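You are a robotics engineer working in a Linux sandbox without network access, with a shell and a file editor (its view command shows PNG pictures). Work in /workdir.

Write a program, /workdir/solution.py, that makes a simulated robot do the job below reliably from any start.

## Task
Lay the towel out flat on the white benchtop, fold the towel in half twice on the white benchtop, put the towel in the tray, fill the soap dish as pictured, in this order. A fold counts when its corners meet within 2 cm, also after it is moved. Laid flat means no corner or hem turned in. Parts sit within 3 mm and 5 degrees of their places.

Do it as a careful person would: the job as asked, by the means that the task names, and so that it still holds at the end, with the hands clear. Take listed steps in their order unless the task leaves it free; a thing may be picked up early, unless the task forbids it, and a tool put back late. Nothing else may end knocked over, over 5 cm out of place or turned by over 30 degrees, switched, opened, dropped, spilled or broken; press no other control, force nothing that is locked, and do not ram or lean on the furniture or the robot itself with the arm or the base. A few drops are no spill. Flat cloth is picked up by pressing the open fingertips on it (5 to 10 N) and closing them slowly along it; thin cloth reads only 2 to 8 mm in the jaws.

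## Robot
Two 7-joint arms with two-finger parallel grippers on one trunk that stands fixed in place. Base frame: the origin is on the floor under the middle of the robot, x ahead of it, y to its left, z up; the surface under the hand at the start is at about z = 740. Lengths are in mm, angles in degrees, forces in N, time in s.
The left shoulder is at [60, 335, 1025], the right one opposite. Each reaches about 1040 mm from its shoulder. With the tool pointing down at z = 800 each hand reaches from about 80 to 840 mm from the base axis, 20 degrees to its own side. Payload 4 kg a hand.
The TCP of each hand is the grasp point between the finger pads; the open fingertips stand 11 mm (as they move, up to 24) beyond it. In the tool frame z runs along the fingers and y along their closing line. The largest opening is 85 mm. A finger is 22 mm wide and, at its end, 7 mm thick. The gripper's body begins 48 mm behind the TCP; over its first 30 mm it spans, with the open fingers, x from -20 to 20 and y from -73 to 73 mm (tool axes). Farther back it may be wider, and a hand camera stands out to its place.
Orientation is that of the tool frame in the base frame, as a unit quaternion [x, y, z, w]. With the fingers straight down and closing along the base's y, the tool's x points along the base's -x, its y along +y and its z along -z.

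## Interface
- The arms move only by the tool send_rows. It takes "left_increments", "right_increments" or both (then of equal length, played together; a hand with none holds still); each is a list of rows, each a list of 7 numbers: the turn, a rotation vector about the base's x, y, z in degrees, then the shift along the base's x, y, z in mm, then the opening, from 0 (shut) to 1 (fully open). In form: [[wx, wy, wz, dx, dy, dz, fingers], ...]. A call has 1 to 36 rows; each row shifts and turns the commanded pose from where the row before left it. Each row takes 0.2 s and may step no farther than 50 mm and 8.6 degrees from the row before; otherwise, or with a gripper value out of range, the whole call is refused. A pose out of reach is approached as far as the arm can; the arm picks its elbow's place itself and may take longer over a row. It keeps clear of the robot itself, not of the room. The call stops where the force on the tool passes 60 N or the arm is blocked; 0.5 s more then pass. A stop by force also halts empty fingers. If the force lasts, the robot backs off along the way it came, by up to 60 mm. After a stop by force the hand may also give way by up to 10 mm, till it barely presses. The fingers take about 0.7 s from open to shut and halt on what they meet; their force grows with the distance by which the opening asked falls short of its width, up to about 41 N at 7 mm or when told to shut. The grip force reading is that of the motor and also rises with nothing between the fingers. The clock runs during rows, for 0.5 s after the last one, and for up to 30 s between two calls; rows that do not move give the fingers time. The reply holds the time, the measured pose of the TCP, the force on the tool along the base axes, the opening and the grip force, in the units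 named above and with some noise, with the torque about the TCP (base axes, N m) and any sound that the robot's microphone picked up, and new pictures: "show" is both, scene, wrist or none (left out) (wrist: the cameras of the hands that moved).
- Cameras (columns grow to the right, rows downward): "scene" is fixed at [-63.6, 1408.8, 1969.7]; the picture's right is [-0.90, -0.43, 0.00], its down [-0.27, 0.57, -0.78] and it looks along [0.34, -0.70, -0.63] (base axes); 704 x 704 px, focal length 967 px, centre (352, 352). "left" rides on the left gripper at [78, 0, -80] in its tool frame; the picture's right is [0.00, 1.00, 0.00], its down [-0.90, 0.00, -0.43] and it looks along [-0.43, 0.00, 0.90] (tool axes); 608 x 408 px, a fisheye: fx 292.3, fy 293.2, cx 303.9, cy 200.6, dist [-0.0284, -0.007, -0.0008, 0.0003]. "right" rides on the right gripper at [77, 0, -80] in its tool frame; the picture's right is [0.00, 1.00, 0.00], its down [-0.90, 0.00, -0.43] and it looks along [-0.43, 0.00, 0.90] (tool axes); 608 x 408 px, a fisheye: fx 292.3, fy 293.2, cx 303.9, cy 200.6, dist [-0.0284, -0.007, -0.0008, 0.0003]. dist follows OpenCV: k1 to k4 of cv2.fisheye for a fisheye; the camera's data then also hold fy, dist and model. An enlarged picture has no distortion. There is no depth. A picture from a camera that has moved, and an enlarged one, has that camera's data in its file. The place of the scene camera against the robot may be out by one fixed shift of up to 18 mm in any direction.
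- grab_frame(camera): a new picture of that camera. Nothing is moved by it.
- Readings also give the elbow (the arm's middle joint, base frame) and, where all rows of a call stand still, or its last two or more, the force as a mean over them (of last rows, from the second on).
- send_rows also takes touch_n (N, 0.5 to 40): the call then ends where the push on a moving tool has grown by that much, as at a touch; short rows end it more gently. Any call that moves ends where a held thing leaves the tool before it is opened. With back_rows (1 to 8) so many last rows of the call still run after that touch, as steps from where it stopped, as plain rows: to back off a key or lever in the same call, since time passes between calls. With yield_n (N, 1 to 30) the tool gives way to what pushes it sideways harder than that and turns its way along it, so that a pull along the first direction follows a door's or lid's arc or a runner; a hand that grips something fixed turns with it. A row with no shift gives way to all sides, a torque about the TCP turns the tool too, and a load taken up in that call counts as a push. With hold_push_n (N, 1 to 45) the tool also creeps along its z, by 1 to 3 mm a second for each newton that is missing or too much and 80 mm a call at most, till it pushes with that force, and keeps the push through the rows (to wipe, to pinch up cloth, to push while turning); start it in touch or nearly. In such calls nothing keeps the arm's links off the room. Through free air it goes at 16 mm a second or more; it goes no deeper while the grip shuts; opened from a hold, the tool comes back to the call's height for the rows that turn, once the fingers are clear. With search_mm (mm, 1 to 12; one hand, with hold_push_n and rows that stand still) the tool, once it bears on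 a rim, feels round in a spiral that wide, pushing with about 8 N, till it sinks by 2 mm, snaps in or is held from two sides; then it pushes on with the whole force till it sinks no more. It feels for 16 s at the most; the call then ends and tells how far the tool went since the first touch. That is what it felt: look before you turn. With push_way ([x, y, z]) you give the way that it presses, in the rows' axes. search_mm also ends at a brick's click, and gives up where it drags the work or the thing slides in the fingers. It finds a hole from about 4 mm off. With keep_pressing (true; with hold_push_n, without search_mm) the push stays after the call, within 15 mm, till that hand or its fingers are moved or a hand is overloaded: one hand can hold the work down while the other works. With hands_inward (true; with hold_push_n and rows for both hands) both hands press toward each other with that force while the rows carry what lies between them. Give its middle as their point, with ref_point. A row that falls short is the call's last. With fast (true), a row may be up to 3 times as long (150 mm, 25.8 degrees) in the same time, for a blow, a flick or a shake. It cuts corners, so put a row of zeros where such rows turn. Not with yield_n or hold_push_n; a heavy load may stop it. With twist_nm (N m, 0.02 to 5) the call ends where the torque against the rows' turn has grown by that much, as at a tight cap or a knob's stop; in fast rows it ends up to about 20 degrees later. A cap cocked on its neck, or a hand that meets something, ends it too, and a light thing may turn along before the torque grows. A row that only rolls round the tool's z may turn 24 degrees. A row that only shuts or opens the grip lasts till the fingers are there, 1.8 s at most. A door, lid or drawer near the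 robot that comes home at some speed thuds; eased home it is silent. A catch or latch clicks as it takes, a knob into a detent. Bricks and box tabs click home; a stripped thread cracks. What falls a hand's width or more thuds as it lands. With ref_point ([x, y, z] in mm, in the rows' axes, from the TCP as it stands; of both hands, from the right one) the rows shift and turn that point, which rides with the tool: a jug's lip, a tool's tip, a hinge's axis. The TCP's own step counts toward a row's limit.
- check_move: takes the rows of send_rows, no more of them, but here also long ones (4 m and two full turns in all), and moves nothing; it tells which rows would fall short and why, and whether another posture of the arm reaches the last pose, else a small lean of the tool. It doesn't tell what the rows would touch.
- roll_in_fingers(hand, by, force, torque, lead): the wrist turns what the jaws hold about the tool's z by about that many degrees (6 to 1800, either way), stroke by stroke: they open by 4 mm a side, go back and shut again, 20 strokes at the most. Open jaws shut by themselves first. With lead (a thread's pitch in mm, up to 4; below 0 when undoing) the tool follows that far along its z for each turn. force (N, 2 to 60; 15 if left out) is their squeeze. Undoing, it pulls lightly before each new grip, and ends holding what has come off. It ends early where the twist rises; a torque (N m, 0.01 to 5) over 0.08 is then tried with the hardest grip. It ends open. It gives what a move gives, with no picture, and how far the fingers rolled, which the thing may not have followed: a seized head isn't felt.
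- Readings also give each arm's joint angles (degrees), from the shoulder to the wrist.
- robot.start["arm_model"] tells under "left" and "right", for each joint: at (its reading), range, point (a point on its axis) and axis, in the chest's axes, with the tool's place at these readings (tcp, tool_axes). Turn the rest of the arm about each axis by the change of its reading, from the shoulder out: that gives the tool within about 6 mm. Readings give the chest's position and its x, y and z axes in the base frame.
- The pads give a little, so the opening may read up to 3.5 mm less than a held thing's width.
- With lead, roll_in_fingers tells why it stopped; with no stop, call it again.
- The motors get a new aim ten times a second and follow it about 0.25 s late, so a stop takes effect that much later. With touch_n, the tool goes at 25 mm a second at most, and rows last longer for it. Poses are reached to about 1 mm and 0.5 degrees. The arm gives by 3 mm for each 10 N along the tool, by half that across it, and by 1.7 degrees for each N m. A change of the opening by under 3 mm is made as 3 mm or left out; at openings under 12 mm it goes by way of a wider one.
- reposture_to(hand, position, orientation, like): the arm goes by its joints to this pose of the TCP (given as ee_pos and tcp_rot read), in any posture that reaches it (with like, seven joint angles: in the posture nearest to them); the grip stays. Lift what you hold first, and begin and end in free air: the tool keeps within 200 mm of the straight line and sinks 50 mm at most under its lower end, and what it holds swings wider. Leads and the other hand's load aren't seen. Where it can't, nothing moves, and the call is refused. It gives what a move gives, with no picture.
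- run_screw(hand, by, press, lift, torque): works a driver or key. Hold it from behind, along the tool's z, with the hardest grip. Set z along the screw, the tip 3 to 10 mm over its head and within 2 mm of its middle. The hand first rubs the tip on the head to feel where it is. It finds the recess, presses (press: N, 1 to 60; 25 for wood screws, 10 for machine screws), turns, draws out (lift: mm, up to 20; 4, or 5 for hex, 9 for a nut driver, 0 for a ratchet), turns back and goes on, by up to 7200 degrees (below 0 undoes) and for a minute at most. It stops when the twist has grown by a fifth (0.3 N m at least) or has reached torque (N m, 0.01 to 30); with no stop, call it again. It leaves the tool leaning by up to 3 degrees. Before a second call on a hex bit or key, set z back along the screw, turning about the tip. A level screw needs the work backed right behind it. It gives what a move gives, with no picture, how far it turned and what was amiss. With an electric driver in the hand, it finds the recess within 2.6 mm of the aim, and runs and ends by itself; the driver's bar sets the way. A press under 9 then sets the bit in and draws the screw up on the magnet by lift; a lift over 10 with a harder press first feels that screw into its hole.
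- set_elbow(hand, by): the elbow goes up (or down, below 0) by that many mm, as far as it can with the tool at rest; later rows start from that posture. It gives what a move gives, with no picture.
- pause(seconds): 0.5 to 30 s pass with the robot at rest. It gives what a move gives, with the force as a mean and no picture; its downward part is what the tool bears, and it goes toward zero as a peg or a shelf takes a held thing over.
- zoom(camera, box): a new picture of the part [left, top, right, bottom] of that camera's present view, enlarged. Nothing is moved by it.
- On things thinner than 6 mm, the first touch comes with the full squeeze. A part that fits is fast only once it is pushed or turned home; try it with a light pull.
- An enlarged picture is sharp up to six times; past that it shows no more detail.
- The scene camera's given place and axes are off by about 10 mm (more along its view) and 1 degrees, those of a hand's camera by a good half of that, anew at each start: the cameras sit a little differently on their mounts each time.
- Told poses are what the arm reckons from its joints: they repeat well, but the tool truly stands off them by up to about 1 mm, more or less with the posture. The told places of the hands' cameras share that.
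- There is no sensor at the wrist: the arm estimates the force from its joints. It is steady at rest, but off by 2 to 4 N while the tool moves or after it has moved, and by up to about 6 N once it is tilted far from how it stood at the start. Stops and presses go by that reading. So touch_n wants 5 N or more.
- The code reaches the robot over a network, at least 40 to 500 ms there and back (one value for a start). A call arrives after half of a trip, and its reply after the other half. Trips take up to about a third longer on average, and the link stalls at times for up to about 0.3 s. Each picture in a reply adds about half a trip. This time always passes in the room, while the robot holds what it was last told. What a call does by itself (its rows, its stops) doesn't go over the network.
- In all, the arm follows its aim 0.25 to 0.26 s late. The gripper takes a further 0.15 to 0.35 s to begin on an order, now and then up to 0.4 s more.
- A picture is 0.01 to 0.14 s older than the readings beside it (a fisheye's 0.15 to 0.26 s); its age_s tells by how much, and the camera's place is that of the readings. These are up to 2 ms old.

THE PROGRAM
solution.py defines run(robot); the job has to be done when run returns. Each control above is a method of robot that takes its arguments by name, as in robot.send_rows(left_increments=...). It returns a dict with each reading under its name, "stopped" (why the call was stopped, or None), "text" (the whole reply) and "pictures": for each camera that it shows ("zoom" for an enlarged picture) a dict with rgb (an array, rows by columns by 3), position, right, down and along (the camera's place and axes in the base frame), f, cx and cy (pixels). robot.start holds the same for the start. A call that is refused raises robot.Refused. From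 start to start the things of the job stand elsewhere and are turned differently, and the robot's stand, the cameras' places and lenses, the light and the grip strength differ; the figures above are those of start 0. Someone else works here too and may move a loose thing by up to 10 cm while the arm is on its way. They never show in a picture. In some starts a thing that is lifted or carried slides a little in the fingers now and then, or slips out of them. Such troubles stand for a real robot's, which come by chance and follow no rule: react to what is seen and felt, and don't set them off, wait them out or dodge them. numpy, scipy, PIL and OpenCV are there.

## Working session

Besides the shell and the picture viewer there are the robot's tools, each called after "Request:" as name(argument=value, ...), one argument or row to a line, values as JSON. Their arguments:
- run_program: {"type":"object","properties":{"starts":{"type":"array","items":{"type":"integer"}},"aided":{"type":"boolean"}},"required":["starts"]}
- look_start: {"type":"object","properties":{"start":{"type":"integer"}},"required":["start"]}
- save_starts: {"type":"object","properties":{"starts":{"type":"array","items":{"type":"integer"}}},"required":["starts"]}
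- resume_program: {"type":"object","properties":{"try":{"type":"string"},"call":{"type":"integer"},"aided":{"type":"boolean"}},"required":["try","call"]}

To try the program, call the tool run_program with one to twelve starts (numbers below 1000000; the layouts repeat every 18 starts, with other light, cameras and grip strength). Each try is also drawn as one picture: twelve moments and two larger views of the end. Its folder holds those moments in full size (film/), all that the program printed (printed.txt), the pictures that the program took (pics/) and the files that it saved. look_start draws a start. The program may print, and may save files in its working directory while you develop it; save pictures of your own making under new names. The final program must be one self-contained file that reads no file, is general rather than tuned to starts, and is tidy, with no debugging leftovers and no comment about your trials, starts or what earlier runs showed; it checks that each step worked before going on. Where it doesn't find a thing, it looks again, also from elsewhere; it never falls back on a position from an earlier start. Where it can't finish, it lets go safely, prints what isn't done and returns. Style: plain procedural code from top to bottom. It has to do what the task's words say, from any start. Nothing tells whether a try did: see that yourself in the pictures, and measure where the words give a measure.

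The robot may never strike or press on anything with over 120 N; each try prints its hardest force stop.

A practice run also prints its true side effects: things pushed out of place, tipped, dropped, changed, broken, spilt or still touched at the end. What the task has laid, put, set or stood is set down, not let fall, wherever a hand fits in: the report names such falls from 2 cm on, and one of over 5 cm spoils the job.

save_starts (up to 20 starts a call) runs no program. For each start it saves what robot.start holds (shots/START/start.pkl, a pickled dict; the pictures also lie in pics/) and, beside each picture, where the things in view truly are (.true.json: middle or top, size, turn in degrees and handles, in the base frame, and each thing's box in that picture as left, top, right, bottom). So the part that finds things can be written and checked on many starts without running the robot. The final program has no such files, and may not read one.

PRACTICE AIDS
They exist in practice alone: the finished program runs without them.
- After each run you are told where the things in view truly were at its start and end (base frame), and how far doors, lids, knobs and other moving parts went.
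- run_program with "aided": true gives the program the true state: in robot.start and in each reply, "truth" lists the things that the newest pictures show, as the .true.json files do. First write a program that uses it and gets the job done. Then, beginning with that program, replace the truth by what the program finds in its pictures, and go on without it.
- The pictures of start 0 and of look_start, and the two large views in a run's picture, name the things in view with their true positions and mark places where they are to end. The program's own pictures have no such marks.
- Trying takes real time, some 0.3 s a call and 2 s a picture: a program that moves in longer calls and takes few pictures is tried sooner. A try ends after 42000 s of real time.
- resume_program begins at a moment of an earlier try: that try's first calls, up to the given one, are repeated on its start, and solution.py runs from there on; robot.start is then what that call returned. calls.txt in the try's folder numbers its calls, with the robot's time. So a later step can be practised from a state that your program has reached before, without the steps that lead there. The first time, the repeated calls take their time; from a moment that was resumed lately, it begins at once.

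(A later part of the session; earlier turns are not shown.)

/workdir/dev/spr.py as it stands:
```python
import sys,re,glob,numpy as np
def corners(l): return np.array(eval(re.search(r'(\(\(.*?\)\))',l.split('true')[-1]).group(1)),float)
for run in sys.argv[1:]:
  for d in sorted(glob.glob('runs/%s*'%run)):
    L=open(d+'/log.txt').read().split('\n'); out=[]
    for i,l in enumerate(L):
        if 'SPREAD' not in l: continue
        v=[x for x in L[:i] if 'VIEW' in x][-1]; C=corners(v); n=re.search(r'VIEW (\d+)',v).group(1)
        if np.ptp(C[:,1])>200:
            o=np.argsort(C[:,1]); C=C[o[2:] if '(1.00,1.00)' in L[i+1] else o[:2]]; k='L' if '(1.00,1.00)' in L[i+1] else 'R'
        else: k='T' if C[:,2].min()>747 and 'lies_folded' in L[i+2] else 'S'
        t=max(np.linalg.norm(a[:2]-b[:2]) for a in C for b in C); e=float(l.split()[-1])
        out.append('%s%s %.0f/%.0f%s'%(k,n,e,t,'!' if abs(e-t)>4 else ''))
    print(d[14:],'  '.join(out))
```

```bash
cd /workdir; python dev/story.py 049; python dev/stage.py 049; python dev/spr.py 049; grep -h "LETGO\|insert_part" runs/049_start{35,28,31,18,21}/log.txt | cut -c1-220
```

```text
049_start18 m m m v0(0.28) U v1(0.37) v2(0.49) S v3(0.99) 
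   F1 v4[154x405 f0.94 -5,-12,z22 -2,2,z11] slide v5[157x406 f0.94 -6,-13,z21 -3,2,z11] v6(0.52) v7(0.52) F2 v8[162x207 f0.93 MAX10 -6,5,z29 -10,-3,z14 -3,2,z9] v9(0.26) slide v10[161x205 f0.93 MAX9 -5,6,z29 -9,-2,z14 -2,3,z9] v11(0.26) TRAY v12[163x204 f0.79 MAX9 -5,6,z29 -9,-2,z14 -2,3,z9] v13(0.26) m i i i !!soap is not in fingers; NOTSEEN i i
049_start21 m m !!lid is not in fingers; m m m v0(0.27) U v1(0.19) BACK v2(0.31) U v3(0.60) v4(0.56) S v5(0.97) 
   F1 v6[160x402 f0.89 -1,-5,z16 -3,5,z18] slide v7[156x401 f0.93 -1,-6,z17 -4,4,z19] v8(0.50) v9(0.50) F2 v10[160x207 f0.93 MAX17 -1,13,z27 -9,-3,z15 -2,5,z9] v11(0.26) slide v12[159x205 f0.94 MAX17 -1,14,z28 -9,-2,z15 -2,5,z9] v13(0.26) TRAY v14[161x209 f0.92 MAX17 -1,14,z28 -9,-2,z15 -2,5,z9] v15(0.26) m i i i i
049_start22 m !!grid is not in fingers; m m m v0(0.27) U v1(0.41) v2(0.54) S v3(0.98) 
   F1 v4[160x402 f0.89 -6,-10,z25 -2,0,z17] slide v5[156x402 f0.93 -5,-11,z23 -3,0,z16] v6(0.50) v7(0.50) F2 !!left stopped in row 4 (left han; v8[167x252 f0.83 MAX172 -46,122,z37 -44,167,z30 -3,0,z14] U v9(0.37) v10(0.43) v11(0.47) S v12(0.94) S v13(0.97) 
   F1 v14[160x402 f0.93 0,-14,z9 -1,1,z13] slide v15[160x400 f0.94 1,-13,z9 -1,1,z13] v16(0.51) v17(0.51) F2 v18[164x206 f0.92 MAX10 -4,2,z28 -9,-6,z18 -1,1,z10] v19(0.26) slide v20[163x207 f0.92 MAX10 -3,3,z28 -9,-6,z18 -1,1,z10] v21(0.26) TRAY v22[163x206 f0.91 MAX10 -3,3,z28 -9,-6,z18 -1,1,z10] v23(0.27) i i i i
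049_start25 m m m m !!loofah is not in fingers; m v0(0.28) U v1(0.44) v2(0.54) S v3(0.97) S v4(0.99) 
   F1 !!left stopped in row 4 (left han; v5[298x380 f0.67 -295,-18,z5 -111,263,z14] U v6(0.47) v7(0.59) S v8(0.96) S v9(0.96) 
   F1 v10[157x406 f0.94 0,-10,z16 -1,-5,z13] slide v11[157x406 f0.94 0,-9,z16 -2,-6,z12] v12(0.52) v13(0.52) F2 v14[160x210 f0.93 MAX20 -10,-4,z29 -12,-16,z15 -1,-6,z9] v15(0.26) slide v16[159x210 f0.92 MAX19 -9,-3,z30 -11,-16,z15 -1,-6,z9] v17(0.26) TRAY v18[160x209 f0.65 MAX19 -9,-3,z30 -11,-16,z15 -1,-6,z9] v19(0.26) m i i !!loofah is not seen in fingers; NOTSEEN i i i
049_start26 m !!dish is not in fingers; m m m m v0(0.32) U v1(0.45) v2(0.39) S v3(0.73) U v4(0.48) v5(0.45) S v6(0.86) S v7(0.91) U v8(0.49) v9(0.50) S v10(0.97) 
   F1 v11[158x405 f0.90 -7,-8,z19 -2,-2,z16] slide v12[157x405 f0.92 -7,-8,z18 -2,-2,z15] v13(0.50) v14(0.50) F2 v15[157x210 f0.94 MAX17 -5,3,z29 -13,-11,z15 -2,-2,z11] v16(0.26) slide v17[156x206 f0.95 MAX16 -3,4,z29 -12,-10,z15 -1,-2,z11] v18(0.26) TRAY v19[158x209 f0.94 MAX16 -3,4,z29 -12,-10,z15 -1,-2,z11] v20(0.26) v21(0.26) FETCH BACK v22(0.33) U v23(0.40) v24(0.52) S v25(0.86) U v26(0.64) v27(0.59) S v28(0.97) 
   F1 v29[160x402 f0.89 -4,-7,z20 -3,-2,z17] slide v30[155x402 f0.93 -5,-8,z20 -2,-2,z17] v31(0.50) v32(0.50) F2 v33[159x211 f0.94 MAX15 0,3,z24 -7,-11,z12 0,-3,z9] v34(0.26) slide v35[156x209 f0.95 MAX15 -1,3,z24 -7,-11,z12 -1,-3,z9] v36(0.26) TRAY v37[160x211 f0.94 MAX15 -1,3,z24 -7,-11,z12 -1,-3,z9] v38(0.26) m i i i i
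049_start28 m m m m m v0(0.28) U v1(0.52) v2(0.53) v3(0.54) U v4(0.50) v5(0.65) S v6(0.99) 
   F1 v7[162x410 f0.90 -17,-12,z22 -7,4,z21] slide v8[163x408 f0.92 -17,-12,z21 -7,4,z20] v9(0.52) v10(0.52) F2 v11[166x206 f0.91 MAX24 0,6,z20 -22,-4,z13 -3,5,z11] v12(0.27) slide v13[166x201 f0.94 MAX24 0,6,z18 -22,-4,z13 -3,4,z11] v14(0.27) TRAY v15[167x205 f0.92 MAX24 0,6,z18 -22,-4,z13 -3,4,z11] v16(0.26) v17(0.26) TRAY v18[167x205 f0.93 MAX30 0,8,z16 -27,-6,z14 -11,-1,z9] v19(0.27) v20(0.27) TRAY v21[167x208 f0.92 MAX33 -4,8,z15 -32,-10,z14 -18,-6,z9] v22(0.27) v23(0.27) slide v24[170x203 f0.93 MAX36 -8,8,z15 -35,-9,z14 -21,-7,z9] v25(0.27) TRAY v26[171x204 f0.92 MAX36 -8,8,z15 -35,-9,z14 -21,-7,z9] v27(0.28) m i i !!loofah is not seen in fingers; NOTSEEN i !!loofah did not go into dish; NOTSEEN i !!loofah is not in fingers; NOTSEEN i !!loofah is not in fingers; NOTSEEN i !!fingers met something beside loofah; NOTSEEN i !!loofah is not seen in fingers; NOTSEEN
049_start30 m m m !!grid is not in fingers; m v0(0.27) U v1(0.38) v2(0.49) S v3(0.94) S v4(0.98) 
   F1 v5[158x403 f0.94 -1,-13,z15 -5,0,z17] slide v6[158x404 f0.94 -2,-12,z15 -5,0,z17] v7(0.51) v8(0.51) F2 v9[165x209 f0.91 MAX10 -9,0,z29 -8,-6,z14 -5,-1,z10] v10(0.26) slide v11[166x209 f0.92 MAX10 -9,0,z29 -8,-6,z14 -5,-1,z10] v12(0.27) TRAY v13[168x206 f0.90 MAX10 -9,0,z29 -8,-6,z14 -5,-1,z10] v14(0.27) v15(0.27) FETCH BACK v16(0.19) U v17(0.21) v18(0.31) v19(0.42) !!right hand does not hold towel; v20(0.31) U v21(0.36) v22(0.59) S v23(0.95) S v24(0.96) S v25(0.98) 
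   F1 v26[158x407 f0.90 -10,-6,z24 -2,0,z21] slide v27[154x406 f0.93 -11,-5,z24 -3,1,z21] v28(0.51) v29(0.51) F2 v30[158x209 f0.93 MAX14 -9,5,z33 -14,-4,z23 -2,0,z18] v31(0.26) slide v32[161x205 f0.92 MAX14 -8,6,z32 -14,-4,z20 -1,1,z17] v33(0.26) TRAY v34[159x207 f0.91 MAX14 -8,6,z32 -14,-4,z20 -1,1,z17] v35(0.27) m i i i i
049_start31 m m m m v0(0.30) U v1(0.25) v2(0.43) v3(0.33) S v4(0.93) S v5(0.96) S v6(0.96) S v7(0.98) 
   F1 v8[161x407 f0.94 -7,-9,z19 -16,5,z11] U v9(0.48) v10(0.48) S v11(0.97) 
   F1 v12[157x404 f0.90 -8,-9,z20 0,-2,z11] slide v13[154x403 f0.93 -8,-8,z20 -1,-2,z11] v14(0.51) v15(0.51) F2 v16[156x208 f0.95 MAX15 -6,1,z28 -9,-12,z13 -1,-2,z8] v17(0.26) slide v18[154x207 f0.96 MAX15 -5,2,z28 -9,-12,z13 -1,-2,z8] v19(0.26) TRAY v20[155x209 f0.96 MAX15 -5,2,z28 -9,-12,z13 -1,-2,z8] v21(0.26) m i i !!loofah did not go into dish; NOTSEEN i !!loofah is not seen in fingers; NOTSEEN i !!loofah did not go into dish; NOTSEEN i !!loofah did not go into dish; NOTSEEN i !!loofah is not seen in fingers; NOTSEEN i !!loofah did not go into dish; NOTSEEN
049_start32 m m v0(0.30) U v1(0.37) v2(0.46) S v3(0.95) S v4(0.98) 
   F1 v5[156x400 f0.94 -5,-10,z19 -3,4,z11] slide v6[157x400 f0.94 -6,-11,z19 -4,4,z12] v7(0.51) v8(0.51) F2 v9[160x208 f0.92 MAX14 -6,1,z29 -12,-8,z13 -3,2,z9] v10(0.26) slide v11[160x209 f0.91 MAX13 -6,3,z30 -12,-7,z13 -3,2,z9] v12(0.26) TRAY v13[162x208 f0.92 MAX13 -6,3,z30 -12,-7,z13 -3,2,z9] v14(0.26) m i i i !!soap did not go into dish; NOTSEEN i i
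049_start33 m m m m v0(0.29) U v1(0.45) v2(0.52) S v3(0.97) 
   F1 v4[163x406 f0.90 -1,-10,z20 -12,-2,z14] slide v5[161x405 f0.93 -2,-11,z20 -13,-2,z14] v6(0.52) v7(0.52) F2 v8[164x209 f0.93 MAX14 -1,3,z29 -8,-10,z14 -12,-2,z9] v9(0.27) slide v10[164x206 f0.95 MAX17 0,5,z29 -8,-10,z14 -12,-2,z9] v11(0.27) TRAY v12[164x207 f0.94 MAX17 0,5,z29 -8,-10,z14 -12,-2,z9] v13(0.27) m i i i i
049_start34 m m m m v0(0.28) U v1(0.41) v2(0.49) S v3(0.98) 
   F1 v4[162x404 f0.90 -7,-10,z14 -7,10,z19] slide v5[164x405 f0.91 -8,-11,z15 -7,10,z19] v6(0.52) v7(0.52) F2 v8[167x200 f0.94 MAX19 -8,3,z27 -19,0,z15 -6,10,z10] v9(0.26) slide v10[166x202 f0.95 MAX20 -8,3,z27 -20,0,z14 -7,10,z10] v11(0.27) TRAY v12[166x202 f0.95 MAX20 -8,3,z27 -20,0,z14 -7,10,z10] v13(0.27) m i i i i
049_start35 m m !!soap is not in fingers; m m v0(0.27) U v1(0.42) v2(0.52) S v3(0.96) S v4(0.91) S v5(0.97) 
   F1 v6[153x409 f0.95 -4,-9,z16 -1,-3,z17] slide v7[156x408 f0.94 -4,-9,z16 -1,-3,z15] v8(0.51) v9(0.51) F2 v10[158x208 f0.92 MAX18 -10,1,z28 -15,-11,z15 0,-3,z9] v11(0.26) slide v12[162x205 f0.92 MAX18 -10,1,z29 -15,-11,z15 0,-3,z9] v13(0.26) TRAY v14[161x208 f0.91 MAX18 -10,1,z29 -15,-11,z15 0,-3,z9] v15(0.27) m i !!grid is not in fingers; NOTSEEN i i !!loofah did not go into dish; NOTSEEN i !!loofah did not go into dish; NOTSEEN i !!loofah is not seen in fingers; NOTSEEN i !!loofah did not go into dish; NOTSEEN i !!loofah did not go into dish; NOTSEEN i !!loofah did not go into dish; NOTSEEN
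049_start18 hems near 395 far 387 F1 (x,-y) T1-B1 ( -5, 12) T0-B0 ( -2, -2)
     F2 from T1-B1( -6, 13) T0-B0( -3, -2) -> B0,T1,B1 - T0 (  3,  2) ( -7,  5) ( -3, -3) spread 10
         before tray (  2,  3) ( -7,  4) ( -3, -3) spread 9  in tray (  9, -1) ( -9,  1) (  2, -7) spread 18 ((-5.7,-0.06),-1.05)
049_start21 hems near 398 far 381 F1 (x,-y) T1-B1 ( -1,  5) T0-B0 ( -3, -5)
     F2 from T1-B1( -1,  6) T0-B0( -4, -4) -> B0,T1,B1 - T0 (  2,  5) ( -7,  8) (  1, -8) spread 18
         before tray (  2,  5) ( -7,  7) (  2, -9) spread 18  in tray (  5,  3) (  2,  2) (  5,-12) spread 15 ((1.03,-4.0),0.23)
049_start22 hems near 397 far 379 F1 (x,-y) T1-B1 ( -6, 10) T0-B0 ( -2, -0)
     F2 from T1-B1( -5, 11) T0-B0( -3, -0) -> B0,T1,B1 - T0 (  3,  0) (-42,-122) (-40,-167) spread 173
049_start22 hems near 382 far 397 F1 (x,-y) T1-B1 ( -0, 14) T0-B0 ( -1, -1)
     F2 from T1-B1(  1, 13) T0-B0( -1, -1) -> B0,T1,B1 - T0 (  1,  1) ( -8,  7) ( -3, -1) spread 11
         before tray (  1,  1) ( -8,  7) ( -2, -2) spread 11  in tray (  3, -1) ( -4, -2) ( -1,-12) spread 12 ((-0.41,-4.4),-0.28)
049_start25 hems near 383 far 396 F1 (x,-y) T1-B1 (-290, 56) T0-B0 (-144,-246)
049_start25 hems near 377 far 397 F1 (x,-y) T1-B1 ( -0, 10) T0-B0 ( -1,  5)
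     F2 from T1-B1( -0,  9) T0-B0( -2,  6) -> B0,T1,B1 - T0 (  1, -6) (-11, 10) ( -9, -2) spread 20
         before tray (  1, -6) (-10, 10) ( -8, -3) spread 19  in tray (  1, -8) ( -4,  2) ( -3,-13) spread 15 ((4.9,1.83),-0.52)
049_start26 hems near 398 far 382 F1 (x,-y) T1-B1 ( -7,  8) T0-B0 ( -2,  2)
     F2 from T1-B1( -7,  8) T0-B0( -2,  2) -> B0,T1,B1 - T0 (  2, -2) (-11,  9) ( -3, -5) spread 17
         before tray (  1, -2) (-11,  8) ( -2, -6) spread 17  in tray (  7, -4) ( -5,  5) (  4,-11) spread 18 ((-6.8,0.64),-0.02)
049_start26 hems near 398 far 381 F1 (x,-y) T1-B1 ( -4,  7) T0-B0 ( -3,  2)
     F2 from T1-B1( -5,  8) T0-B0( -2,  2) -> B0,T1,B1 - T0 (  0, -3) ( -7,  8) (  0, -6) spread 16
         before tray (  1, -3) ( -7,  8) (  0, -6) spread 15  in tray (  7, -6) ( -4,  4) (  4,-13) spread 18 ((-7.1,0.41),0.07)
049_start28 hems near 397 far 385 F1 (x,-y) T1-B1 (-17, 12) T0-B0 ( -7, -4)
     F2 from T1-B1(-17, 12) T0-B0( -7, -4) -> B0,T1,B1 - T0 (  3,  5) (-19,  9) (  3, -1) spread 24
         before tray (  3,  4) (-19,  8) (  3, -2) spread 24  in tray ( 25, -1) (-14, -1) (  9,-10) spread 39 ((0.19,0.68),-0.47)
         before tray ( 11, -1) (-16,  5) ( 11, -9) spread 30  in tray ( 25, -1) (-14, -1) (  9,-10) spread 39 ((0.19,0.68),-0.47)
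         before tray ( 18, -4) (-14,  2) ( 15,-12) spread 34  in tray ( 25, -1) (-14, -1) (  9,-10) spread 39 ((0.19,0.68),-0.47)
         before tray ( 22, -4) (-14,  0) ( 15,-13) spread 36  in tray ( 25, -1) (-14, -1) (  9,-10) spread 39 ((0.19,0.68),-0.47)
049_start30 hems near 381 far 397 F1 (x,-y) T1-B1 ( -1, 13) T0-B0 ( -5,  0)
     F2 from T1-B1( -2, 12) T0-B0( -5, -0) -> B0,T1,B1 - T0 (  5, -1) ( -3,  5) ( -4, -1) spread 10
         before tray (  5, -1) ( -3,  5) ( -4, -1) spread 10  in tray (  8, -5) ( -4,  2) ( -0,-11) spread 14 ((10.5,0.08),0.42)
049_start30 hems near 396 far 381 F1 (x,-y) T1-B1 (-10,  6) T0-B0 ( -2,  0)
     F2 from T1-B1(-11,  5) T0-B0( -3, -1) -> B0,T1,B1 - T0 (  2,  0) (-12,  4) ( -7, -5) spread 15
         before tray (  1,  1) (-13,  4) ( -7, -5) spread 15  in tray (  2, -8) (-19,  2) ( -9,-15) spread 23 ((10.6,0.44),0.17)
049_start31 hems near 386 far 397 F1 (x,-y) T1-B1 ( -7,  9) T0-B0 (-16, -5)
049_start31 hems near 395 far 381 F1 (x,-y) T1-B1 ( -8,  9) T0-B0 (  0,  2)
     F2 from T1-B1( -8,  8) T0-B0( -1,  2) -> B0,T1,B1 - T0 (  1, -2) ( -8, 10) ( -5, -3) spread 15
         before tray (  1, -2) ( -8, 10) ( -4, -4) spread 15  in tray (  7, -8) ( -4, -0) (  4,-14) spread 15 ((-3.1,-1.30),0.32)
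049_start32 hems near 382 far 396 F1 (x,-y) T1-B1 ( -5, 10) T0-B0 ( -3, -4)
     F2 from T1-B1( -6, 11) T0-B0( -4, -4) -> B0,T1,B1 - T0 (  3,  2) ( -9, 10) ( -3,  1) spread 14
         before tray (  3,  2) ( -9,  9) ( -3, -1) spread 14  in tray (  6,  2) ( -6,  7) ( -2, -5) spread 13 ((4.1,-1.62),-0.44)
049_start33 hems near 396 far 379 F1 (x,-y) T1-B1 ( -1, 10) T0-B0 (-12,  2)
     F2 from T1-B1( -2, 11) T0-B0(-13,  2) -> B0,T1,B1 - T0 ( 12, -2) (  4,  8) ( 11, -5) spread 15
         before tray ( 12, -2) (  4,  8) ( 12, -7) spread 17  in tray ( 19,  0) (  7,  4) ( 13, -9) spread 19 ((-6.3,-8.1),-0.44)
049_start34 hems near 396 far 385 F1 (x,-y) T1-B1 ( -7, 10) T0-B0 ( -7,-10)
     F2 from T1-B1( -8, 11) T0-B0( -7,-10) -> B0,T1,B1 - T0 (  6, 10) (-13, 10) ( -2,  7) spread 19
         before tray (  7, 10) (-13, 11) ( -1,  7) spread 20  in tray ( 21, -7) ( -4, -4) (  6, -3) spread 25 ((-0.04,0.67),0.14)
049_start35 hems near 377 far 397 F1 (x,-y) T1-B1 ( -4,  9) T0-B0 ( -1,  3)
     F2 from T1-B1( -4,  9) T0-B0( -1,  3) -> B0,T1,B1 - T0 ( -0, -3) (-15,  8) (-10, -4) spread 19
         before tray ( -0, -3) (-14,  9) (-10, -3) spread 19  in tray (  4, -8) ( -6, -2) ( -3,-13) spread 13 ((4.0,0.65),-0.24)
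18 L6 13/14  R7 3/4  S9 10/10  S11 8/9  T13 9/18!
21 L8 9/6  R9 6/6  S11 14/18  S13 15/18  T15 17/15
22 L6 12/12  R7 6/3  L16 12/13  R17 7/1!  S19 13/11  S21 11/11  T23 11/12
25 L12 10/9  R13 12/6!  S15 16/20!  S17 15/19!  T19 18/15
26 L13 11/11  R14 6/3  S16 20/17  S18 18/17  T20 21/18  L31 11/9  R32 6/3  S34 16/16  S36 15/15  T38 19/18
28 L9 20/21  R10 11/8  S12 6/24!  S14 7/24!  S17 9/30!  S20 10/34!  S23 11/36!  S25 11/36!  T27 19/39!
30 L7 12/12  R8 7/5  S10 14/10!  S12 16/10!  T14 23/14!  L28 13/12  R29 4/3  S31 11/15  S33 11/15  T35 18/23!
31 L14 13/11  R15 6/2  S17 16/15  S19 16/15  T21 18/15
32 L7 13/13  R8 5/6  S10 14/14  S12 13/14  T14 17/13
33 L6 12/11  R7 16/13  S9 16/15  S11 16/17  T13 16/19
34 L6 15/14  R7 14/12  S9 12/19!  S11 12/20!  T13 20/25!
35 L8 10/10  R9 4/3  S11 18/19  S13 19/19  T15 14/13
  55.5 #25 LETGO dish L(330,580,340) w85.1 F(-1,0,0) R(552,-519,25.0) w70.0 F(0,-1,0) (552,-520,0.00)
  67.0 #32 LETGO None L(330,580,340) w85.1 F(-1,-1,1) R(435,-361,6.5) w44.6 F(0,-1,2) 
  87.3 #43 LETGO soap L(330,580,340) w85.1 F(-1,0,1) R(481,-463,6.7) w47.9 F(0,-1,2) (481,-464,0.10)
 103.8 #52 LETGO loofah L(330,580,340) w85.1 F(-1,0,0) R(616,-464,3.1) w45.5 F(-2,0,2) (617,-465,0.30)
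 444.4 #194 LETGO dish L(555,264,321) w83.2 F(1,0,0) R(551,-405,24.5) w70.0 F(-1,-2,0) (551,-405,0.00)
 450.1 #198 > insert_part (grid)
 464.2 #205 !! insert_part Mishap('the grid is not in the fingers') L(555,264,321) w83.2 F(0,-1,1) R(414,-455,85.5) w53.5 F(-1,-3,0) (-4.8,17.7,-19.0,83.0,9.5,67.8,-15.4) (13.9,31.2,47.2,118,-33.6,44.1,53.9)
 464.2 #205 LETGO None L(555,264,321) w83.2 F(0,-1,1) R(414,-455,85.5) w53.5 F(-1,-3,0) 
 471.0 #211 > insert_part (grid)
 490.9 #223 LETGO grid L(555,264,321) w83.2 F(0,0,1) R(554,-404,50.9) w58.4 F(-1,-1,0) (553,-405,45.1)
 495.6 #227 > insert_part (loofah)
 513.5 #238 !! insert_part Mishap('the loofah did not go into the dish') L(555,264,321) w83.2 F(1,0,1) R(553,-405,46.2) w45.2 F(-2,0,3) (-4.8,17.7,-19.0,83.1,9.5,67.8,-15.4) (21.1,50.0,51.1,95.5,-45.4,57.2,16.1)
 520.0 #240 LETGO loofah L(555,264,321) w83.2 F(0,1,1) R(554,-519,3.5) w45.5 F(0,-1,2) (553,-520,0.00)
 528.8 #246 > insert_part (loofah)
 547.9 #257 !! insert_part Mishap('the loofah did not go into the dish') L(555,264,321) w83.2 F(0,0,2) R(554,-405,46.9) w44.6 F(-1,0,2) (-4.8,17.7,-19.0,83.1,9.5,67.8,-15.4) (18.3,47.6,45.1,95.5,-40.3,53.9,42.0)
 554.4 #259 LETGO loofah L(555,264,321) w83.2 F(0,0,1) R(553,-519,4.5) w45.5 F(-2,0,1) (553,-520,0.20)
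 562.3 #265 > insert_part (loofah)
 583.2 #275 LETGO loofah L(555,264,321) w83.2 F(0,0,0) R(408,-520,3.4) w45.5 F(-1,0,4) (409,-520,0.00)
 591.0 #281 > insert_part (loofah)
 610.2 #292 !! insert_part Mishap('the loofah did not go into the dish') L(555,264,321) w83.2 F(-1,1,0) R(555,-405,48.2) w45.2 F(-1,0,7) (-4.7,17.6,-18.9,83.1,9.5,67.8,-15.4) (20.0,48.9,48.5,95.1,-42.7,55.8,43.5)
 616.6 #294 LETGO loofah L(555,264,321) w83.2 F(-2,0,0) R(555,-520,4.3) w45.5 F(-2,-1,1) (553,-520,0.10)
 624.4 #300 > insert_part (loofah)
 651.7 #313 !! insert_part Mishap('the loofah did not go into the dish') L(555,264,321) w83.2 F(0,0,1) R(554,-405,46.2) w43.2 F(-2,-1,3) (-4.7,17.6,-18.9,83.1,9.5,67.8,-15.4) (-18.3,42.6,-15.6,93.6,14.9,45.7,-3.9)
 658.6 #315 LETGO loofah L(555,264,321) w83.2 F(0,1,1) R(554,-520,4.4) w45.2 F(-1,-1,2) (553,-520,0.70)
 666.5 #321 > insert_part (loofah)
 685.6 #332 !! insert_part Mishap('the loofah did not go into the dish') L(555,264,321) w83.2 F(0,0,0) R(552,-404,45.8) w43.2 F(-1,-2,2) (-4.7,17.6,-18.9,83.1,9.5,67.8,-15.4) (-17.0,42.1,-13.4,94.3,13.0,44.9,-1.90)
 692.8 #334 LETGO loofah L(555,264,321) w83.2 F(0,0,0) R(553,-519,4.0) w45.2 F(0,-1,2) (553,-520,-0.10)
  59.2 #25 LETGO dish L(330,580,340) w85.1 F(0,-1,0) R(630,-421,26.3) w69.9 F(0,0,-2) (631,-422,0.40)
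  74.2 #34 LETGO soap L(330,580,340) w85.1 F(0,0,0) R(487,-423,7.1) w48.1 F(0,1,0) (487,-422,0.20)
  88.2 #43 LETGO loofah L(330,580,340) w85.1 F(0,0,0) R(550,-358,3.1) w46.5 F(0,0,0) (551,-358,0.00)
 103.8 #52 LETGO grid L(330,580,340) w85.1 F(0,0,0) R(391,-422,5.4) w58.4 F(0,0,-1) (391,-422,0.30)
 120.0 #61 LETGO lid L(330,580,340) w85.1 F(0,0,0) R(446,-349,16.6) w20.0 F(0,0,0) (446,-349,0.30)
 585.0 #259 LETGO dish L(532,366,322) w83.3 F(-1,1,-3) R(630,-159,23.8) w69.9 F(0,1,-1) (631,-159,-0.10)
 591.3 #263 > insert_part (grid)
 612.6 #275 LETGO grid L(532,366,322) w83.3 F(0,1,-3) R(631,-158,51.2) w58.4 F(0,0,0) (630,-159,45.4)
 618.0 #279 > insert_part (loofah)
 640.5 #289 LETGO loofah L(532,366,322) w83.3 F(0,2,-4) R(577,-421,2.79) w46.0 F(0,0,0) (576,-422,0.10)
 649.0 #295 > insert_part (loofah)
 669.4 #306 !! insert_part Mishap('the loofah did not go into the dish') L(532,366,323) w83.3 F(0,1,-2) R(631,-159,46.8) w44.9 F(-1,0,3) (11.1,12.9,21.0,88.7,-7.0,66.6,10.8) (34.1,54.9,36.0,72.2,-32.6,62.7,-40.2)
 677.0 #308 LETGO loofah L(532,366,322) w83.3 F(0,1,-2) R(629,-422,3.9) w46.0 F(0,1,1) (630,-422,0.50)
 686.0 #314 > insert_part (loofah)
 699.8 #321 !! insert_part Mishap('the loofah is not in the fingers') L(532,366,322) w83.3 F(1,2,-2) R(630,-422,75.9) w42.3 F(0,0,0) (11.1,12.9,21.0,88.7,-7.0,66.6,10.8) (9.5,50.7,36.9,75.3,-31.2,63.9,-13.9)
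 699.8 #321 LETGO None L(532,366,322) w83.3 F(1,2,-2) R(630,-422,75.9) w42.3 F(0,0,0) 
 707.8 #327 > insert_part (loofah)
 724.4 #334 !! insert_part Mishap('the loofah is not in the fingers') L(532,366,322) w83.3 F(0,0,-1) R(581,-141,81.2) w40.7 F(0,0,0) (11.0,12.9,20.9,88.7,-7.0,66.6,10.8) (40.5,48.2,38.4,80.4,-31.2,62.4,-41.9)
 724.4 #334 LETGO None L(532,366,322) w83.3 F(0,0,-1) R(581,-141,81.2) w40.7 F(0,0,0) 
 731.7 #340 > insert_part (loofah)
 740.5 #344 LETGO None L(532,366,322) w83.3 F(-1,1,-1) R(557,-187,10.5) w65.5 F(-1,0,0) 
 749.5 #350 > insert_part (loofah)
 770.7 #360 LETGO loofah L(532,366,322) w83.3 F(0,0,0) R(590,-421,4.3) w46.0 F(0,0,0) (591,-422,0.30)
  64.4 #25 LETGO dish L(330,580,340) w85.0 F(0,-1,0) R(442,-522,25.3) w70.0 F(0,1,-2) (442,-522,0.20)
  87.9 #34 LETGO loofah L(330,580,340) w85.0 F(-1,0,0) R(371,-474,4.7) w45.5 F(1,0,0) (370,-473,0.80)
 106.8 #43 LETGO lid L(330,580,340) w85.0 F(-1,0,1) R(515,-473,15.8) w19.6 F(0,0,1) (515,-474,-0.10)
 126.4 #52 LETGO grid L(330,580,340) w85.0 F(0,-1,2) R(635,-475,5.8) w58.4 F(0,0,0) (635,-474,-0.20)
 696.4 #258 LETGO dish L(549,268,322) w84.7 F(-2,1,0) R(439,-413,25.9) w70.0 F(1,1,0) (438,-413,0.30)
 703.2 #262 > insert_part (grid)
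 727.5 #274 LETGO grid L(549,268,322) w84.7 F(-1,0,0) R(439,-413,51.0) w58.4 F(0,0,0) (439,-414,44.9)
 733.4 #278 > insert_part (loofah)
 752.6 #289 !! insert_part Mishap('the loofah did not go into the dish') L(549,268,322) w84.7 F(0,-1,1) R(448,-412,52.2) w45.1 F(0,-1,0) (13.3,15.3,7.0,85.1,-0.60,66.7,-6.9) (8.1,33.1,28.2,116,-25.3,36.9,36.4)
 759.4 #291 LETGO loofah L(549,268,322) w84.7 F(0,-1,1) R(434,-521,2.85) w45.1 F(0,0,1) (426,-522,0.00)
 768.8 #297 > insert_part (loofah)
 792.9 #307 LETGO loofah L(549,268,322) w84.7 F(-1,-1,0) R(370,-522,2.85) w45.1 F(0,-1,1) (370,-522,0.00)
 802.8 #313 > insert_part (loofah)
 824.9 #324 !! insert_part Mishap('the loofah did not go into the dish') L(549,268,322) w84.7 F(0,0,0) R(448,-409,52.7) w44.8 F(0,0,1) (13.3,15.3,7.0,85.1,-0.60,66.7,-6.9) (13.8,34.7,36.5,116,-32.8,39.2,44.2)
 831.7 #326 LETGO loofah L(549,268,322) w84.7 F(0,0,0) R(435,-519,3.1) w44.8 F(1,-1,0) (427,-522,0.20)
 842.1 #332 > insert_part (loofah)
 864.9 #343 !! insert_part Mishap('the loofah did not go into the dish') L(549,268,322) w84.7 F(0,1,0) R(448,-409,53.5) w44.8 F(0,0,1) (13.3,15.3,7.0,85.1,-0.60,66.7,-6.9) (16.3,35.6,39.8,116,-34.6,40.8,45.7)
 871.6 #345 LETGO loofah L(549,268,322) w84.7 F(0,0,0) R(436,-518,3.5) w44.8 F(0,0,0) (427,-522,-0.10)
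 881.3 #351 > insert_part (loofah)
 905.8 #361 LETGO loofah L(549,268,322) w84.7 F(0,0,0) R(372,-522,3.7) w45.1 F(0,-1,1) (371,-522,0.10)
 916.2 #367 > insert_part (loofah)
 940.0 #378 !! insert_part Mishap('the loofah did not go into the dish') L(549,268,322) w84.7 F(-2,0,0) R(448,-419,52.6) w44.8 F(0,-1,0) (13.3,15.3,6.9,85.1,-0.60,66.7,-6.9) (18.7,37.7,46.1,116,-40.0,43.1,52.1)
 946.8 #380 LETGO loofah L(549,268,322) w84.7 F(-2,0,0) R(435,-528,2.60) w44.8 F(0,0,0) (427,-522,-0.10)
  73.8 #25 LETGO dish L(330,580,340) w85.2 F(1,0,2) R(683,-423,25.3) w70.0 F(0,0,0) (683,-423,1.10)
  94.0 #34 LETGO loofah L(330,580,340) w85.2 F(0,-1,2) R(523,-359,3.3) w45.6 F(0,0,-2) (522,-359,-0.20)
 116.9 #43 LETGO grid L(330,580,340) w85.2 F(0,0,2) R(539,-422,6.7) w58.4 F(0,0,0) (539,-422,0.40)
 437.8 #157 LETGO dish L(659,413,323) w85.2 F(0,-1,1) R(700,-224,24.5) w70.0 F(0,0,0) (700,-224,0.20)
 445.2 #161 > insert_part (grid)
 473.0 #173 LETGO grid L(659,413,323) w85.2 F(-1,-1,1) R(701,-224,50.7) w58.4 F(1,0,0) (701,-224,45.8)
 480.3 #177 > insert_part (loofah)
 505.2 #189 LETGO loofah L(659,413,323) w85.2 F(-1,-1,2) R(698,-220,50.6) w46.0 F(0,0,1) (701,-224,47.7)
 511.9 #193 > insert_part (soap)
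 528.7 #200 !! insert_part Mishap('the soap is not in the fingers') L(659,413,323) w85.2 F(0,0,1) R(630,-355,87.1) w44.0 F(1,0,0) (10.0,33.8,38.5,61.4,-25.5,78.8,23.4) (-0.90,45.4,3.5,75.5,-3.0,59.1,64.9)
 528.7 #200 LETGO None L(659,413,323) w85.2 F(0,0,1) R(630,-355,87.1) w44.0 F(1,0,0) 
 539.1 #206 > insert_part (soap)
 565.5 #218 LETGO soap L(660,413,323) w85.2 F(-1,0,1) R(701,-224,50.4) w47.6 F(0,0,1) (700,-225,43.0)
 572.7 #222 > insert_part (lid)
 599.8 #234 LETGO lid L(659,413,323) w85.2 F(0,0,2) R(701,-224,61.9) w19.6 F(-3,0,12) (701,-224,44.9)
  63.6 #25 LETGO dish L(330,580,340) w85.2 F(1,0,0) R(530,-523,24.2) w69.6 F(1,0,-1) (531,-523,0.40)
  76.0 #32 LETGO None L(330,580,340) w85.2 F(0,0,0) R(454,-419,16.1) w14.4 F(1,0,0) 
  96.4 #43 LETGO lid L(330,580,340) w85.2 F(0,0,0) R(419,-490,15.8) w19.7 F(0,0,0) (419,-490,-0.10)
 114.5 #52 LETGO soap L(330,580,340) w85.2 F(0,0,-1) R(683,-522,6.9) w48.0 F(1,0,0) (684,-522,0.30)
 136.3 #61 LETGO grid L(330,580,340) w85.2 F(0,0,0) R(602,-523,5.5) w58.3 F(1,0,1) (602,-522,0.10)
 476.2 #193 LETGO dish L(663,276,323) w85.2 F(1,0,-1) R(560,-292,24.8) w69.6 F(2,0,0) (560,-292,0.20)
 482.2 #197 > insert_part (grid)
 505.3 #209 LETGO grid L(663,276,323) w85.2 F(0,0,0) R(560,-292,50.9) w58.3 F(1,0,0) (560,-293,45.4)
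 510.3 #213 > insert_part (loofah)
 530.9 #225 LETGO loofah L(663,276,323) w85.2 F(0,0,0) R(559,-291,50.5) w45.1 F(1,0,1) (560,-292,48.3)
 535.8 #229 > insert_part (soap)
 557.4 #241 LETGO soap L(663,276,323) w85.2 F(0,0,0) R(560,-292,50.8) w47.3 F(2,0,-1) (559,-292,43.4)
 563.0 #245 > insert_part (lid)
 584.4 #257 LETGO lid L(663,276,323) w85.2 F(0,0,0) R(561,-291,60.8) w19.7 F(-1,0,11) (560,-292,44.7)
```

```bash
cd /workdir && grep -h "loofah" runs/049_start{31,35,28,25}/log.txt | grep "measure\|pick_part\|find_in" | cut -c1-200 | sed -n 1,80p; grep -h "!!" runs/049_start{22,25}/log.txt | cut -c1-330; ls runs/049_start31/pics | tail -60 | tr '\n' ' '
```

```text
  71.4 #29 measure (pic,loofah,(658,-408)) -> (657,-409) 
  80.5 #32 pick_part (loofah,(371,-474)) -> 105 L(330,580,340) w85.0 F(-2,0,1) R(658,-410,3.9) w45.5 F(1,0,2)
 736.3 #280 measure (pic,loofah,(371,-473)) -> (370,-474) 
 743.9 #283 pick_part (loofah,(439,-413)) -> 180 L(549,268,322) w84.7 F(0,0,1) R(369,-473,2.85) w45.1 F(1,0,2)
 746.2 #286 measure (pic,loofah,(361,-413),79.2,12) -> (353,-414) 
 774.0 #299 measure (pic,loofah,(436,-521)) -> (435,-521) 
 781.6 #302 pick_part (loofah,(441,-412)) -> 180 L(549,268,322) w84.7 F(-1,0,1) R(435,-520,2.85) w45.1 F(0,0,3)
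 784.5 #305 measure (pic,loofah,(364,-412),78.9,12) -> None 
 784.5 #305 !! find_in_hand Mishap('the loofah is not seen in the fingers') L(549,268,322) w84.7 F(-2,0,1) R(363,-411,81.7) w45.1 F(0,0,0) (13.3,15.3,7.0,85.1,-0.60,66.7,-6.9) (10.9,22.3,34.0,128,-22.
 808.2 #315 measure (pic,loofah,(371,-521)) -> (370,-521) 
 815.9 #318 pick_part (loofah,(441,-412)) -> 180 L(549,268,322) w84.7 F(0,0,0) R(370,-522,2.90) w44.8 F(0,-2,4)
 818.6 #321 measure (pic,loofah,(363,-412),78.4,12) -> (354,-416) 
 848.1 #334 measure (pic,loofah,(435,-519)) -> (434,-519) 
 855.6 #337 pick_part (loofah,(441,-412)) -> 180 L(549,268,322) w84.7 F(-1,0,1) R(435,-519,3.6) w44.8 F(-1,0,4)
 858.6 #340 measure (pic,loofah,(363,-412),78.5,12) -> (354,-416) 
 886.5 #353 measure (pic,loofah,(437,-517)) -> (436,-517) 
 894.4 #356 pick_part (loofah,(441,-412)) -> 180 L(549,268,322) w84.7 F(0,0,0) R(436,-517,3.6) w45.1 F(0,-1,1)
 897.3 #359 measure (pic,loofah,(363,-412),79.1,12) -> None 
 897.3 #359 !! find_in_hand Mishap('the loofah is not seen in the fingers') L(549,268,322) w84.7 F(0,0,0) R(363,-412,82.7) w45.1 F(1,-1,0) (13.3,15.3,7.0,85.1,-0.60,66.7,-6.9) (21.6,25.3,48.4,129,-31.
 922.4 #369 measure (pic,loofah,(373,-522)) -> (372,-522) 
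 930.9 #372 pick_part (loofah,(441,-412)) -> 180 L(549,268,322) w84.7 F(-1,-1,0) R(372,-522,2.70) w44.8 F(0,0,2)
 933.7 #375 measure (pic,loofah,(363,-412),79.2,12) -> (355,-406) 
  93.1 #47 measure (pic,loofah,(511,-221)) -> (511,-222) 
  99.4 #50 pick_part (loofah,(617,-464)) -> 210 L(330,580,340) w85.1 F(-1,0,0) R(510,-222,2.81) w45.5 F(-1,-1,4)
 497.7 #229 measure (pic,loofah,(616,-463)) -> (616,-464) 
 504.9 #232 pick_part (loofah,(553,-405)) -> 150 L(555,264,321) w83.2 F(1,0,1) R(616,-465,3.5) w45.5 F(-1,-2,3)
 507.9 #235 measure (pic,loofah,(485,-366),78.4,12) -> (484,-368) 
 533.1 #248 measure (pic,loofah,(553,-520)) -> (554,-519) 
 539.8 #251 pick_part (loofah,(552,-403)) -> 180 L(555,264,321) w83.2 F(0,0,1) R(554,-519,4.3) w45.5 F(-1,0,4)
 542.5 #254 measure (pic,loofah,(473,-403),78.6,12) -> (473,-403) 
 566.8 #267 measure (pic,loofah,(553,-520)) -> (553,-519) 
 573.2 #270 pick_part (loofah,(553,-403)) -> 180 L(555,264,321) w83.2 F(0,0,0) R(552,-519,3.4) w45.5 F(0,-1,2)
 576.0 #273 measure (pic,loofah,(475,-403),78.0,12) -> None 
 576.0 #273 !! find_in_hand Mishap('the loofah is not seen in the fingers') L(555,264,321) w83.2 F(0,0,0) R(474,-404,81.4) w45.2 F(-1,-2,0) (-4.8,17.7,-19.0,83.0,9.5,67.8,-15.4) (23.6,37.9,50.7,109,-3
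 595.5 #283 measure (pic,loofah,(408,-521)) -> (409,-520) 
 602.1 #286 pick_part (loofah,(552,-404)) -> 180 L(555,264,321) w83.2 F(-2,0,0) R(410,-521,4.2) w45.2 F(-1,-1,3)
 604.9 #289 measure (pic,loofah,(474,-404),78.6,12) -> (473,-404) 
 635.6 #304 measure (pic,loofah,(554,-520)) -> (554,-520) 
 642.9 #307 pick_part (loofah,(553,-403)) -> 180 L(555,264,321) w83.2 F(0,0,1) R(554,-520,3.7) w45.2 F(1,0,4)
 646.4 #310 measure (pic,loofah,(475,-402),78.1,12) -> (474,-403) 
 670.8 #323 measure (pic,loofah,(554,-520)) -> (554,-520) 
 677.2 #326 pick_part (loofah,(552,-403)) -> 180 L(555,265,321) w83.2 F(0,0,0) R(553,-520,4.1) w45.2 F(0,-1,3)
 680.0 #329 measure (pic,loofah,(474,-404),78.7,12) -> (473,-404) 
  79.2 #38 measure (pic,loofah,(572,-297)) -> (572,-297) 
  85.5 #41 pick_part (loofah,(551,-358)) -> 180 L(330,580,340) w85.1 F(0,0,0) R(571,-298,3.1) w46.5 F(0,0,3)
 620.4 #281 measure (pic,loofah,(551,-358)) -> (551,-358) 
 627.6 #284 pick_part (loofah,(630,-159)) -> 135 L(532,366,322) w83.3 F(0,2,-4) R(552,-357,2.78) w46.5 F(-1,0,3)
 632.1 #287 measure (pic,loofah,(575,-105),78.6,12) -> None 
 632.1 #287 !! find_in_hand Mishap('the loofah is not seen in the fingers') L(532,366,322) w83.3 F(0,2,-4) R(576,-104,81.3) w46.0 F(0,0,0) (11.1,12.9,21.0,88.7,-7.1,66.6,10.8) (43.4,48.9,37.9,78.7,-31
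 653.2 #297 measure (pic,loofah,(576,-422)) -> (576,-420) 
 659.7 #300 pick_part (loofah,(631,-159)) -> 135 L(532,366,322) w83.3 F(0,1,-2) R(576,-420,3.5) w46.5 F(1,0,2)
 663.9 #303 measure (pic,loofah,(575,-103),79.0,12) -> (576,-103) 
 690.3 #316 measure (pic,loofah,(630,-423)) -> (630,-422) 
 697.0 #319 pick_part (loofah,(630,-159)) -> 135 L(532,366,322) w83.3 F(0,2,-2) R(630,-421,3.1) w46.0 F(0,0,3)
 712.0 #329 measure (pic,loofah,(631,-422)) -> (630,-422) 
 719.3 #332 pick_part (loofah,(630,-159)) -> 135 L(532,366,322) w83.3 F(-1,0,-2) R(630,-422,2.91) w45.5 F(0,0,4)
 735.8 #342 measure (pic,loofah,(555,-187)) -> (556,-187) 
 740.5 #344 !! pick_part Mishap('the fingers met something beside the loofah') L(532,366,322) w83.3 F(-1,1,-1) R(557,-187,10.5) w65.5 F(-1,0,0) (11.0,12.9,20.9,88.7,-7.0,66.6,10.8) (33.7,49.3,29.7,92.
 753.7 #352 measure (pic,loofah,(556,-187)) -> (556,-187) 
 761.1 #355 pick_part (loofah,(634,-158)) -> 240 L(532,366,323) w83.3 F(0,0,0) R(556,-187,4.0) w46.0 F(-1,0,5)
 763.3 #358 measure (pic,loofah,(595,-226),78.0,12) -> None 
 763.3 #358 !! find_in_hand Mishap('the loofah is not seen in the fingers') L(532,366,323) w83.3 F(0,0,0) R(595,-226,82.0) w46.0 F(0,0,0) (11.0,12.9,20.9,88.7,-7.0,66.5,10.8) (18.9,43.4,14.4,82.0,-12.
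  96.7 #48 measure (pic,loofah,(433,-89.0)) -> (431,-89.7) 
 102.5 #51 pick_part (loofah,(519,-362)) -> 180 L(330,580,340) w85.2 F(1,2,-1) R(432,-89.7,2.81) w47.3 F(-1,0,1)
 117.0 #59 measure (pic,loofah,(483,-248)) -> (482,-248) 
 122.8 #62 pick_part (loofah,(519,-362)) -> 180 L(330,580,340) w85.2 F(1,2,0) R(482,-248,2.73) w46.8 F(0,0,0)
 635.3 #275 measure (pic,loofah,(521,-363)) -> (519,-362) 
 642.0 #278 pick_part (loofah,(436,-329)) -> 180 L(689,444,322) w82.8 F(1,0,0) R(518,-361,2.83) w46.8 F(0,0,2)
 645.0 #281 measure (pic,loofah,(357,-329),79.2,12) -> None 
 645.0 #281 !! find_in_hand Mishap('the loofah is not seen in the fingers') L(689,443,322) w82.8 F(1,0,0) R(357,-329,82.0) w46.8 F(0,0,0) (3.3,38.5,35.4,52.2,-26.6,82.1,24.4) (-8.9,19.6,-11.4,130,7.7,
 665.8 #291 measure (pic,loofah,(464,-425)) -> (463,-425) 
 672.5 #294 pick_part (loofah,(437,-329)) -> 180 L(689,444,322) w82.8 F(0,0,1) R(464,-425,2.74) w46.3 F(0,0,4)
 676.0 #297 measure (pic,loofah,(360,-329),78.6,12) -> (359,-329) 
  60.7 #25 !! put_part_down Mishap('the grid is not in the fingers') L(330,580,340) w85.3 F(0,0,1) R(538,-366,66.2) w53.9 F(-1,0,0) (-56.3,8.4,-15.7,89.4,2.30,82.4,40.5) (20.9,42.7,40.6,98.1,-33.7,52.5,-11.4)
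 312.7 #130 !! turn_over Mishap('the left hand did not get there: stopped in row 4 (left hand): the held thing left the tool; the commanded pose is now the measured one') L(399,90.2,55.8) w0.0 F(0,0,1) R(496,86.3,47.7) w7.2 F(0,-1,0) (59.8,28.7,17.4,128,28.6,12.5,-73.6) (29.4,59.0,-27.9,60.5,20.1,69.4,-52.8)
 106.8 #53 !! put_part_down Mishap('the loofah is not in the fingers') L(330,580,340) w85.2 F(1,2,0) R(506,-319,14.4) w42.5 F(-1,0,-1) (-58.0,8.4,-17.8,89.5,2.80,82.4,39.8) (-3.7,40.3,-7.3,106,8.4,34.0,-8.8)
 275.1 #123 !! turn_over Mishap('the left hand did not get there: stopped in row 4 (left hand): the held thing left the tool; the commanded pose is now the measured one') L(451,174,53.2) w0.0 F(0,1,0) R(441,-174,51.9) w4.3 F(0,0,0) (-2.00,38.6,-35.0,109,32.2,42.6,39.1) (4.1,35.8,-26.0,110,23.8,39.6,44.1)
 645.0 #281 !! find_in_hand Mishap('the loofah is not seen in the fingers') L(689,443,322) w82.8 F(1,0,0) R(357,-329,82.0) w46.8 F(0,0,0) (3.3,38.5,35.4,52.2,-26.6,82.1,24.4) (-8.9,19.6,-11.4,130,7.7,31.7,-8.7)
446_right.json 446_right.png 447_zoom.json 447_zoom.png 453_right.json 453_right.png 454_zoom.json 454_zoom.png 455_right.json 455_right.png 456_zoom.json 456_zoom.png 465_right.json 465_right.png 466_zoom.json 466_zoom.png 468_right.json 468_right.png 469_zoom.json 469_zoom.png 471_right.json 471_right.png 472_zoom.json 472_zoom.png 477_right.json 477_right.png 478_zoom.json 478_zoom.png 479_right.json 479_right.png 481_zoom.json 481_zoom.png 487_right.json 487_right.png 488_zoom.json 488_zoom.png 490_right.json 490_right.png 491_zoom.json 491_zoom.png 493_right.json 493_right.png 494_zoom.json 494_zoom.png 499_right.json 499_right.png 500_zoom.json 500_zoom.png 501_right.json 501_right.png 502_zoom.json 502_zoom.png 512_right.json 512_right.png 513_zoom.json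 513_zoom.png 515_right.json 515_right.png 516_zoom.json 516_zoom.png 
```

```bash
cd /workdir && sed -n 280,290p runs/049_start31/calls.txt | cut -c1-200; cat runs/049_start31/pics/456_zoom.json; ls dev | tr '\n' ' '
```

```text
280 656.2 s zoom
281 656.6 s grab_frame
282 662.0 s send_rows
283 666.3 s send_rows
284 668.5 s send_rows
285 670.3 s send_rows
286 673.8 s send_rows
287 674.1 s grab_frame
288 674.5 s zoom
289 677.8 s send_rows
290 678.1 s grab_frame
{"position": [440.0, -411.8, 924.8], "right": [0.0046, -1.0, 0.0035], "down": [-0.9044, -0.0028, 0.4268], "along": [-0.4267, -0.0051, -0.9043], "f": 410.7, "cx": 279.2, "cy": 166.6, "age_s": 0.169}base.py build.sh chk.py chk2.py corn.py crop.py d_towel_013.py d_towel_026.py dbg.py e1.py e2.py e3.py e4.py e5.py ed.py ex.py exm.py f1.py f1v.py flat.sh folds.py geo.py last.sh lay.py links.py mock.py mock2.py mock4.py mont.py pics.py reach2.py sheet.py spr.py src_027 src_035 src_037 src_043 src_046 src_048 st.py st11.py stage.py state.py story.py t1.py t2.py t3.py topc.py traymove.py v1.py v2.py v3.py v4.py v5.py v6.py v7.py v8.py x1.py x2.py x3.py x3b.py x4.py x4b.py x5.py x5b.py x6.py x6b.py x7.py x7b.py x8.py x8b.py x9.py x9b.py y1.py y2.py 
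```

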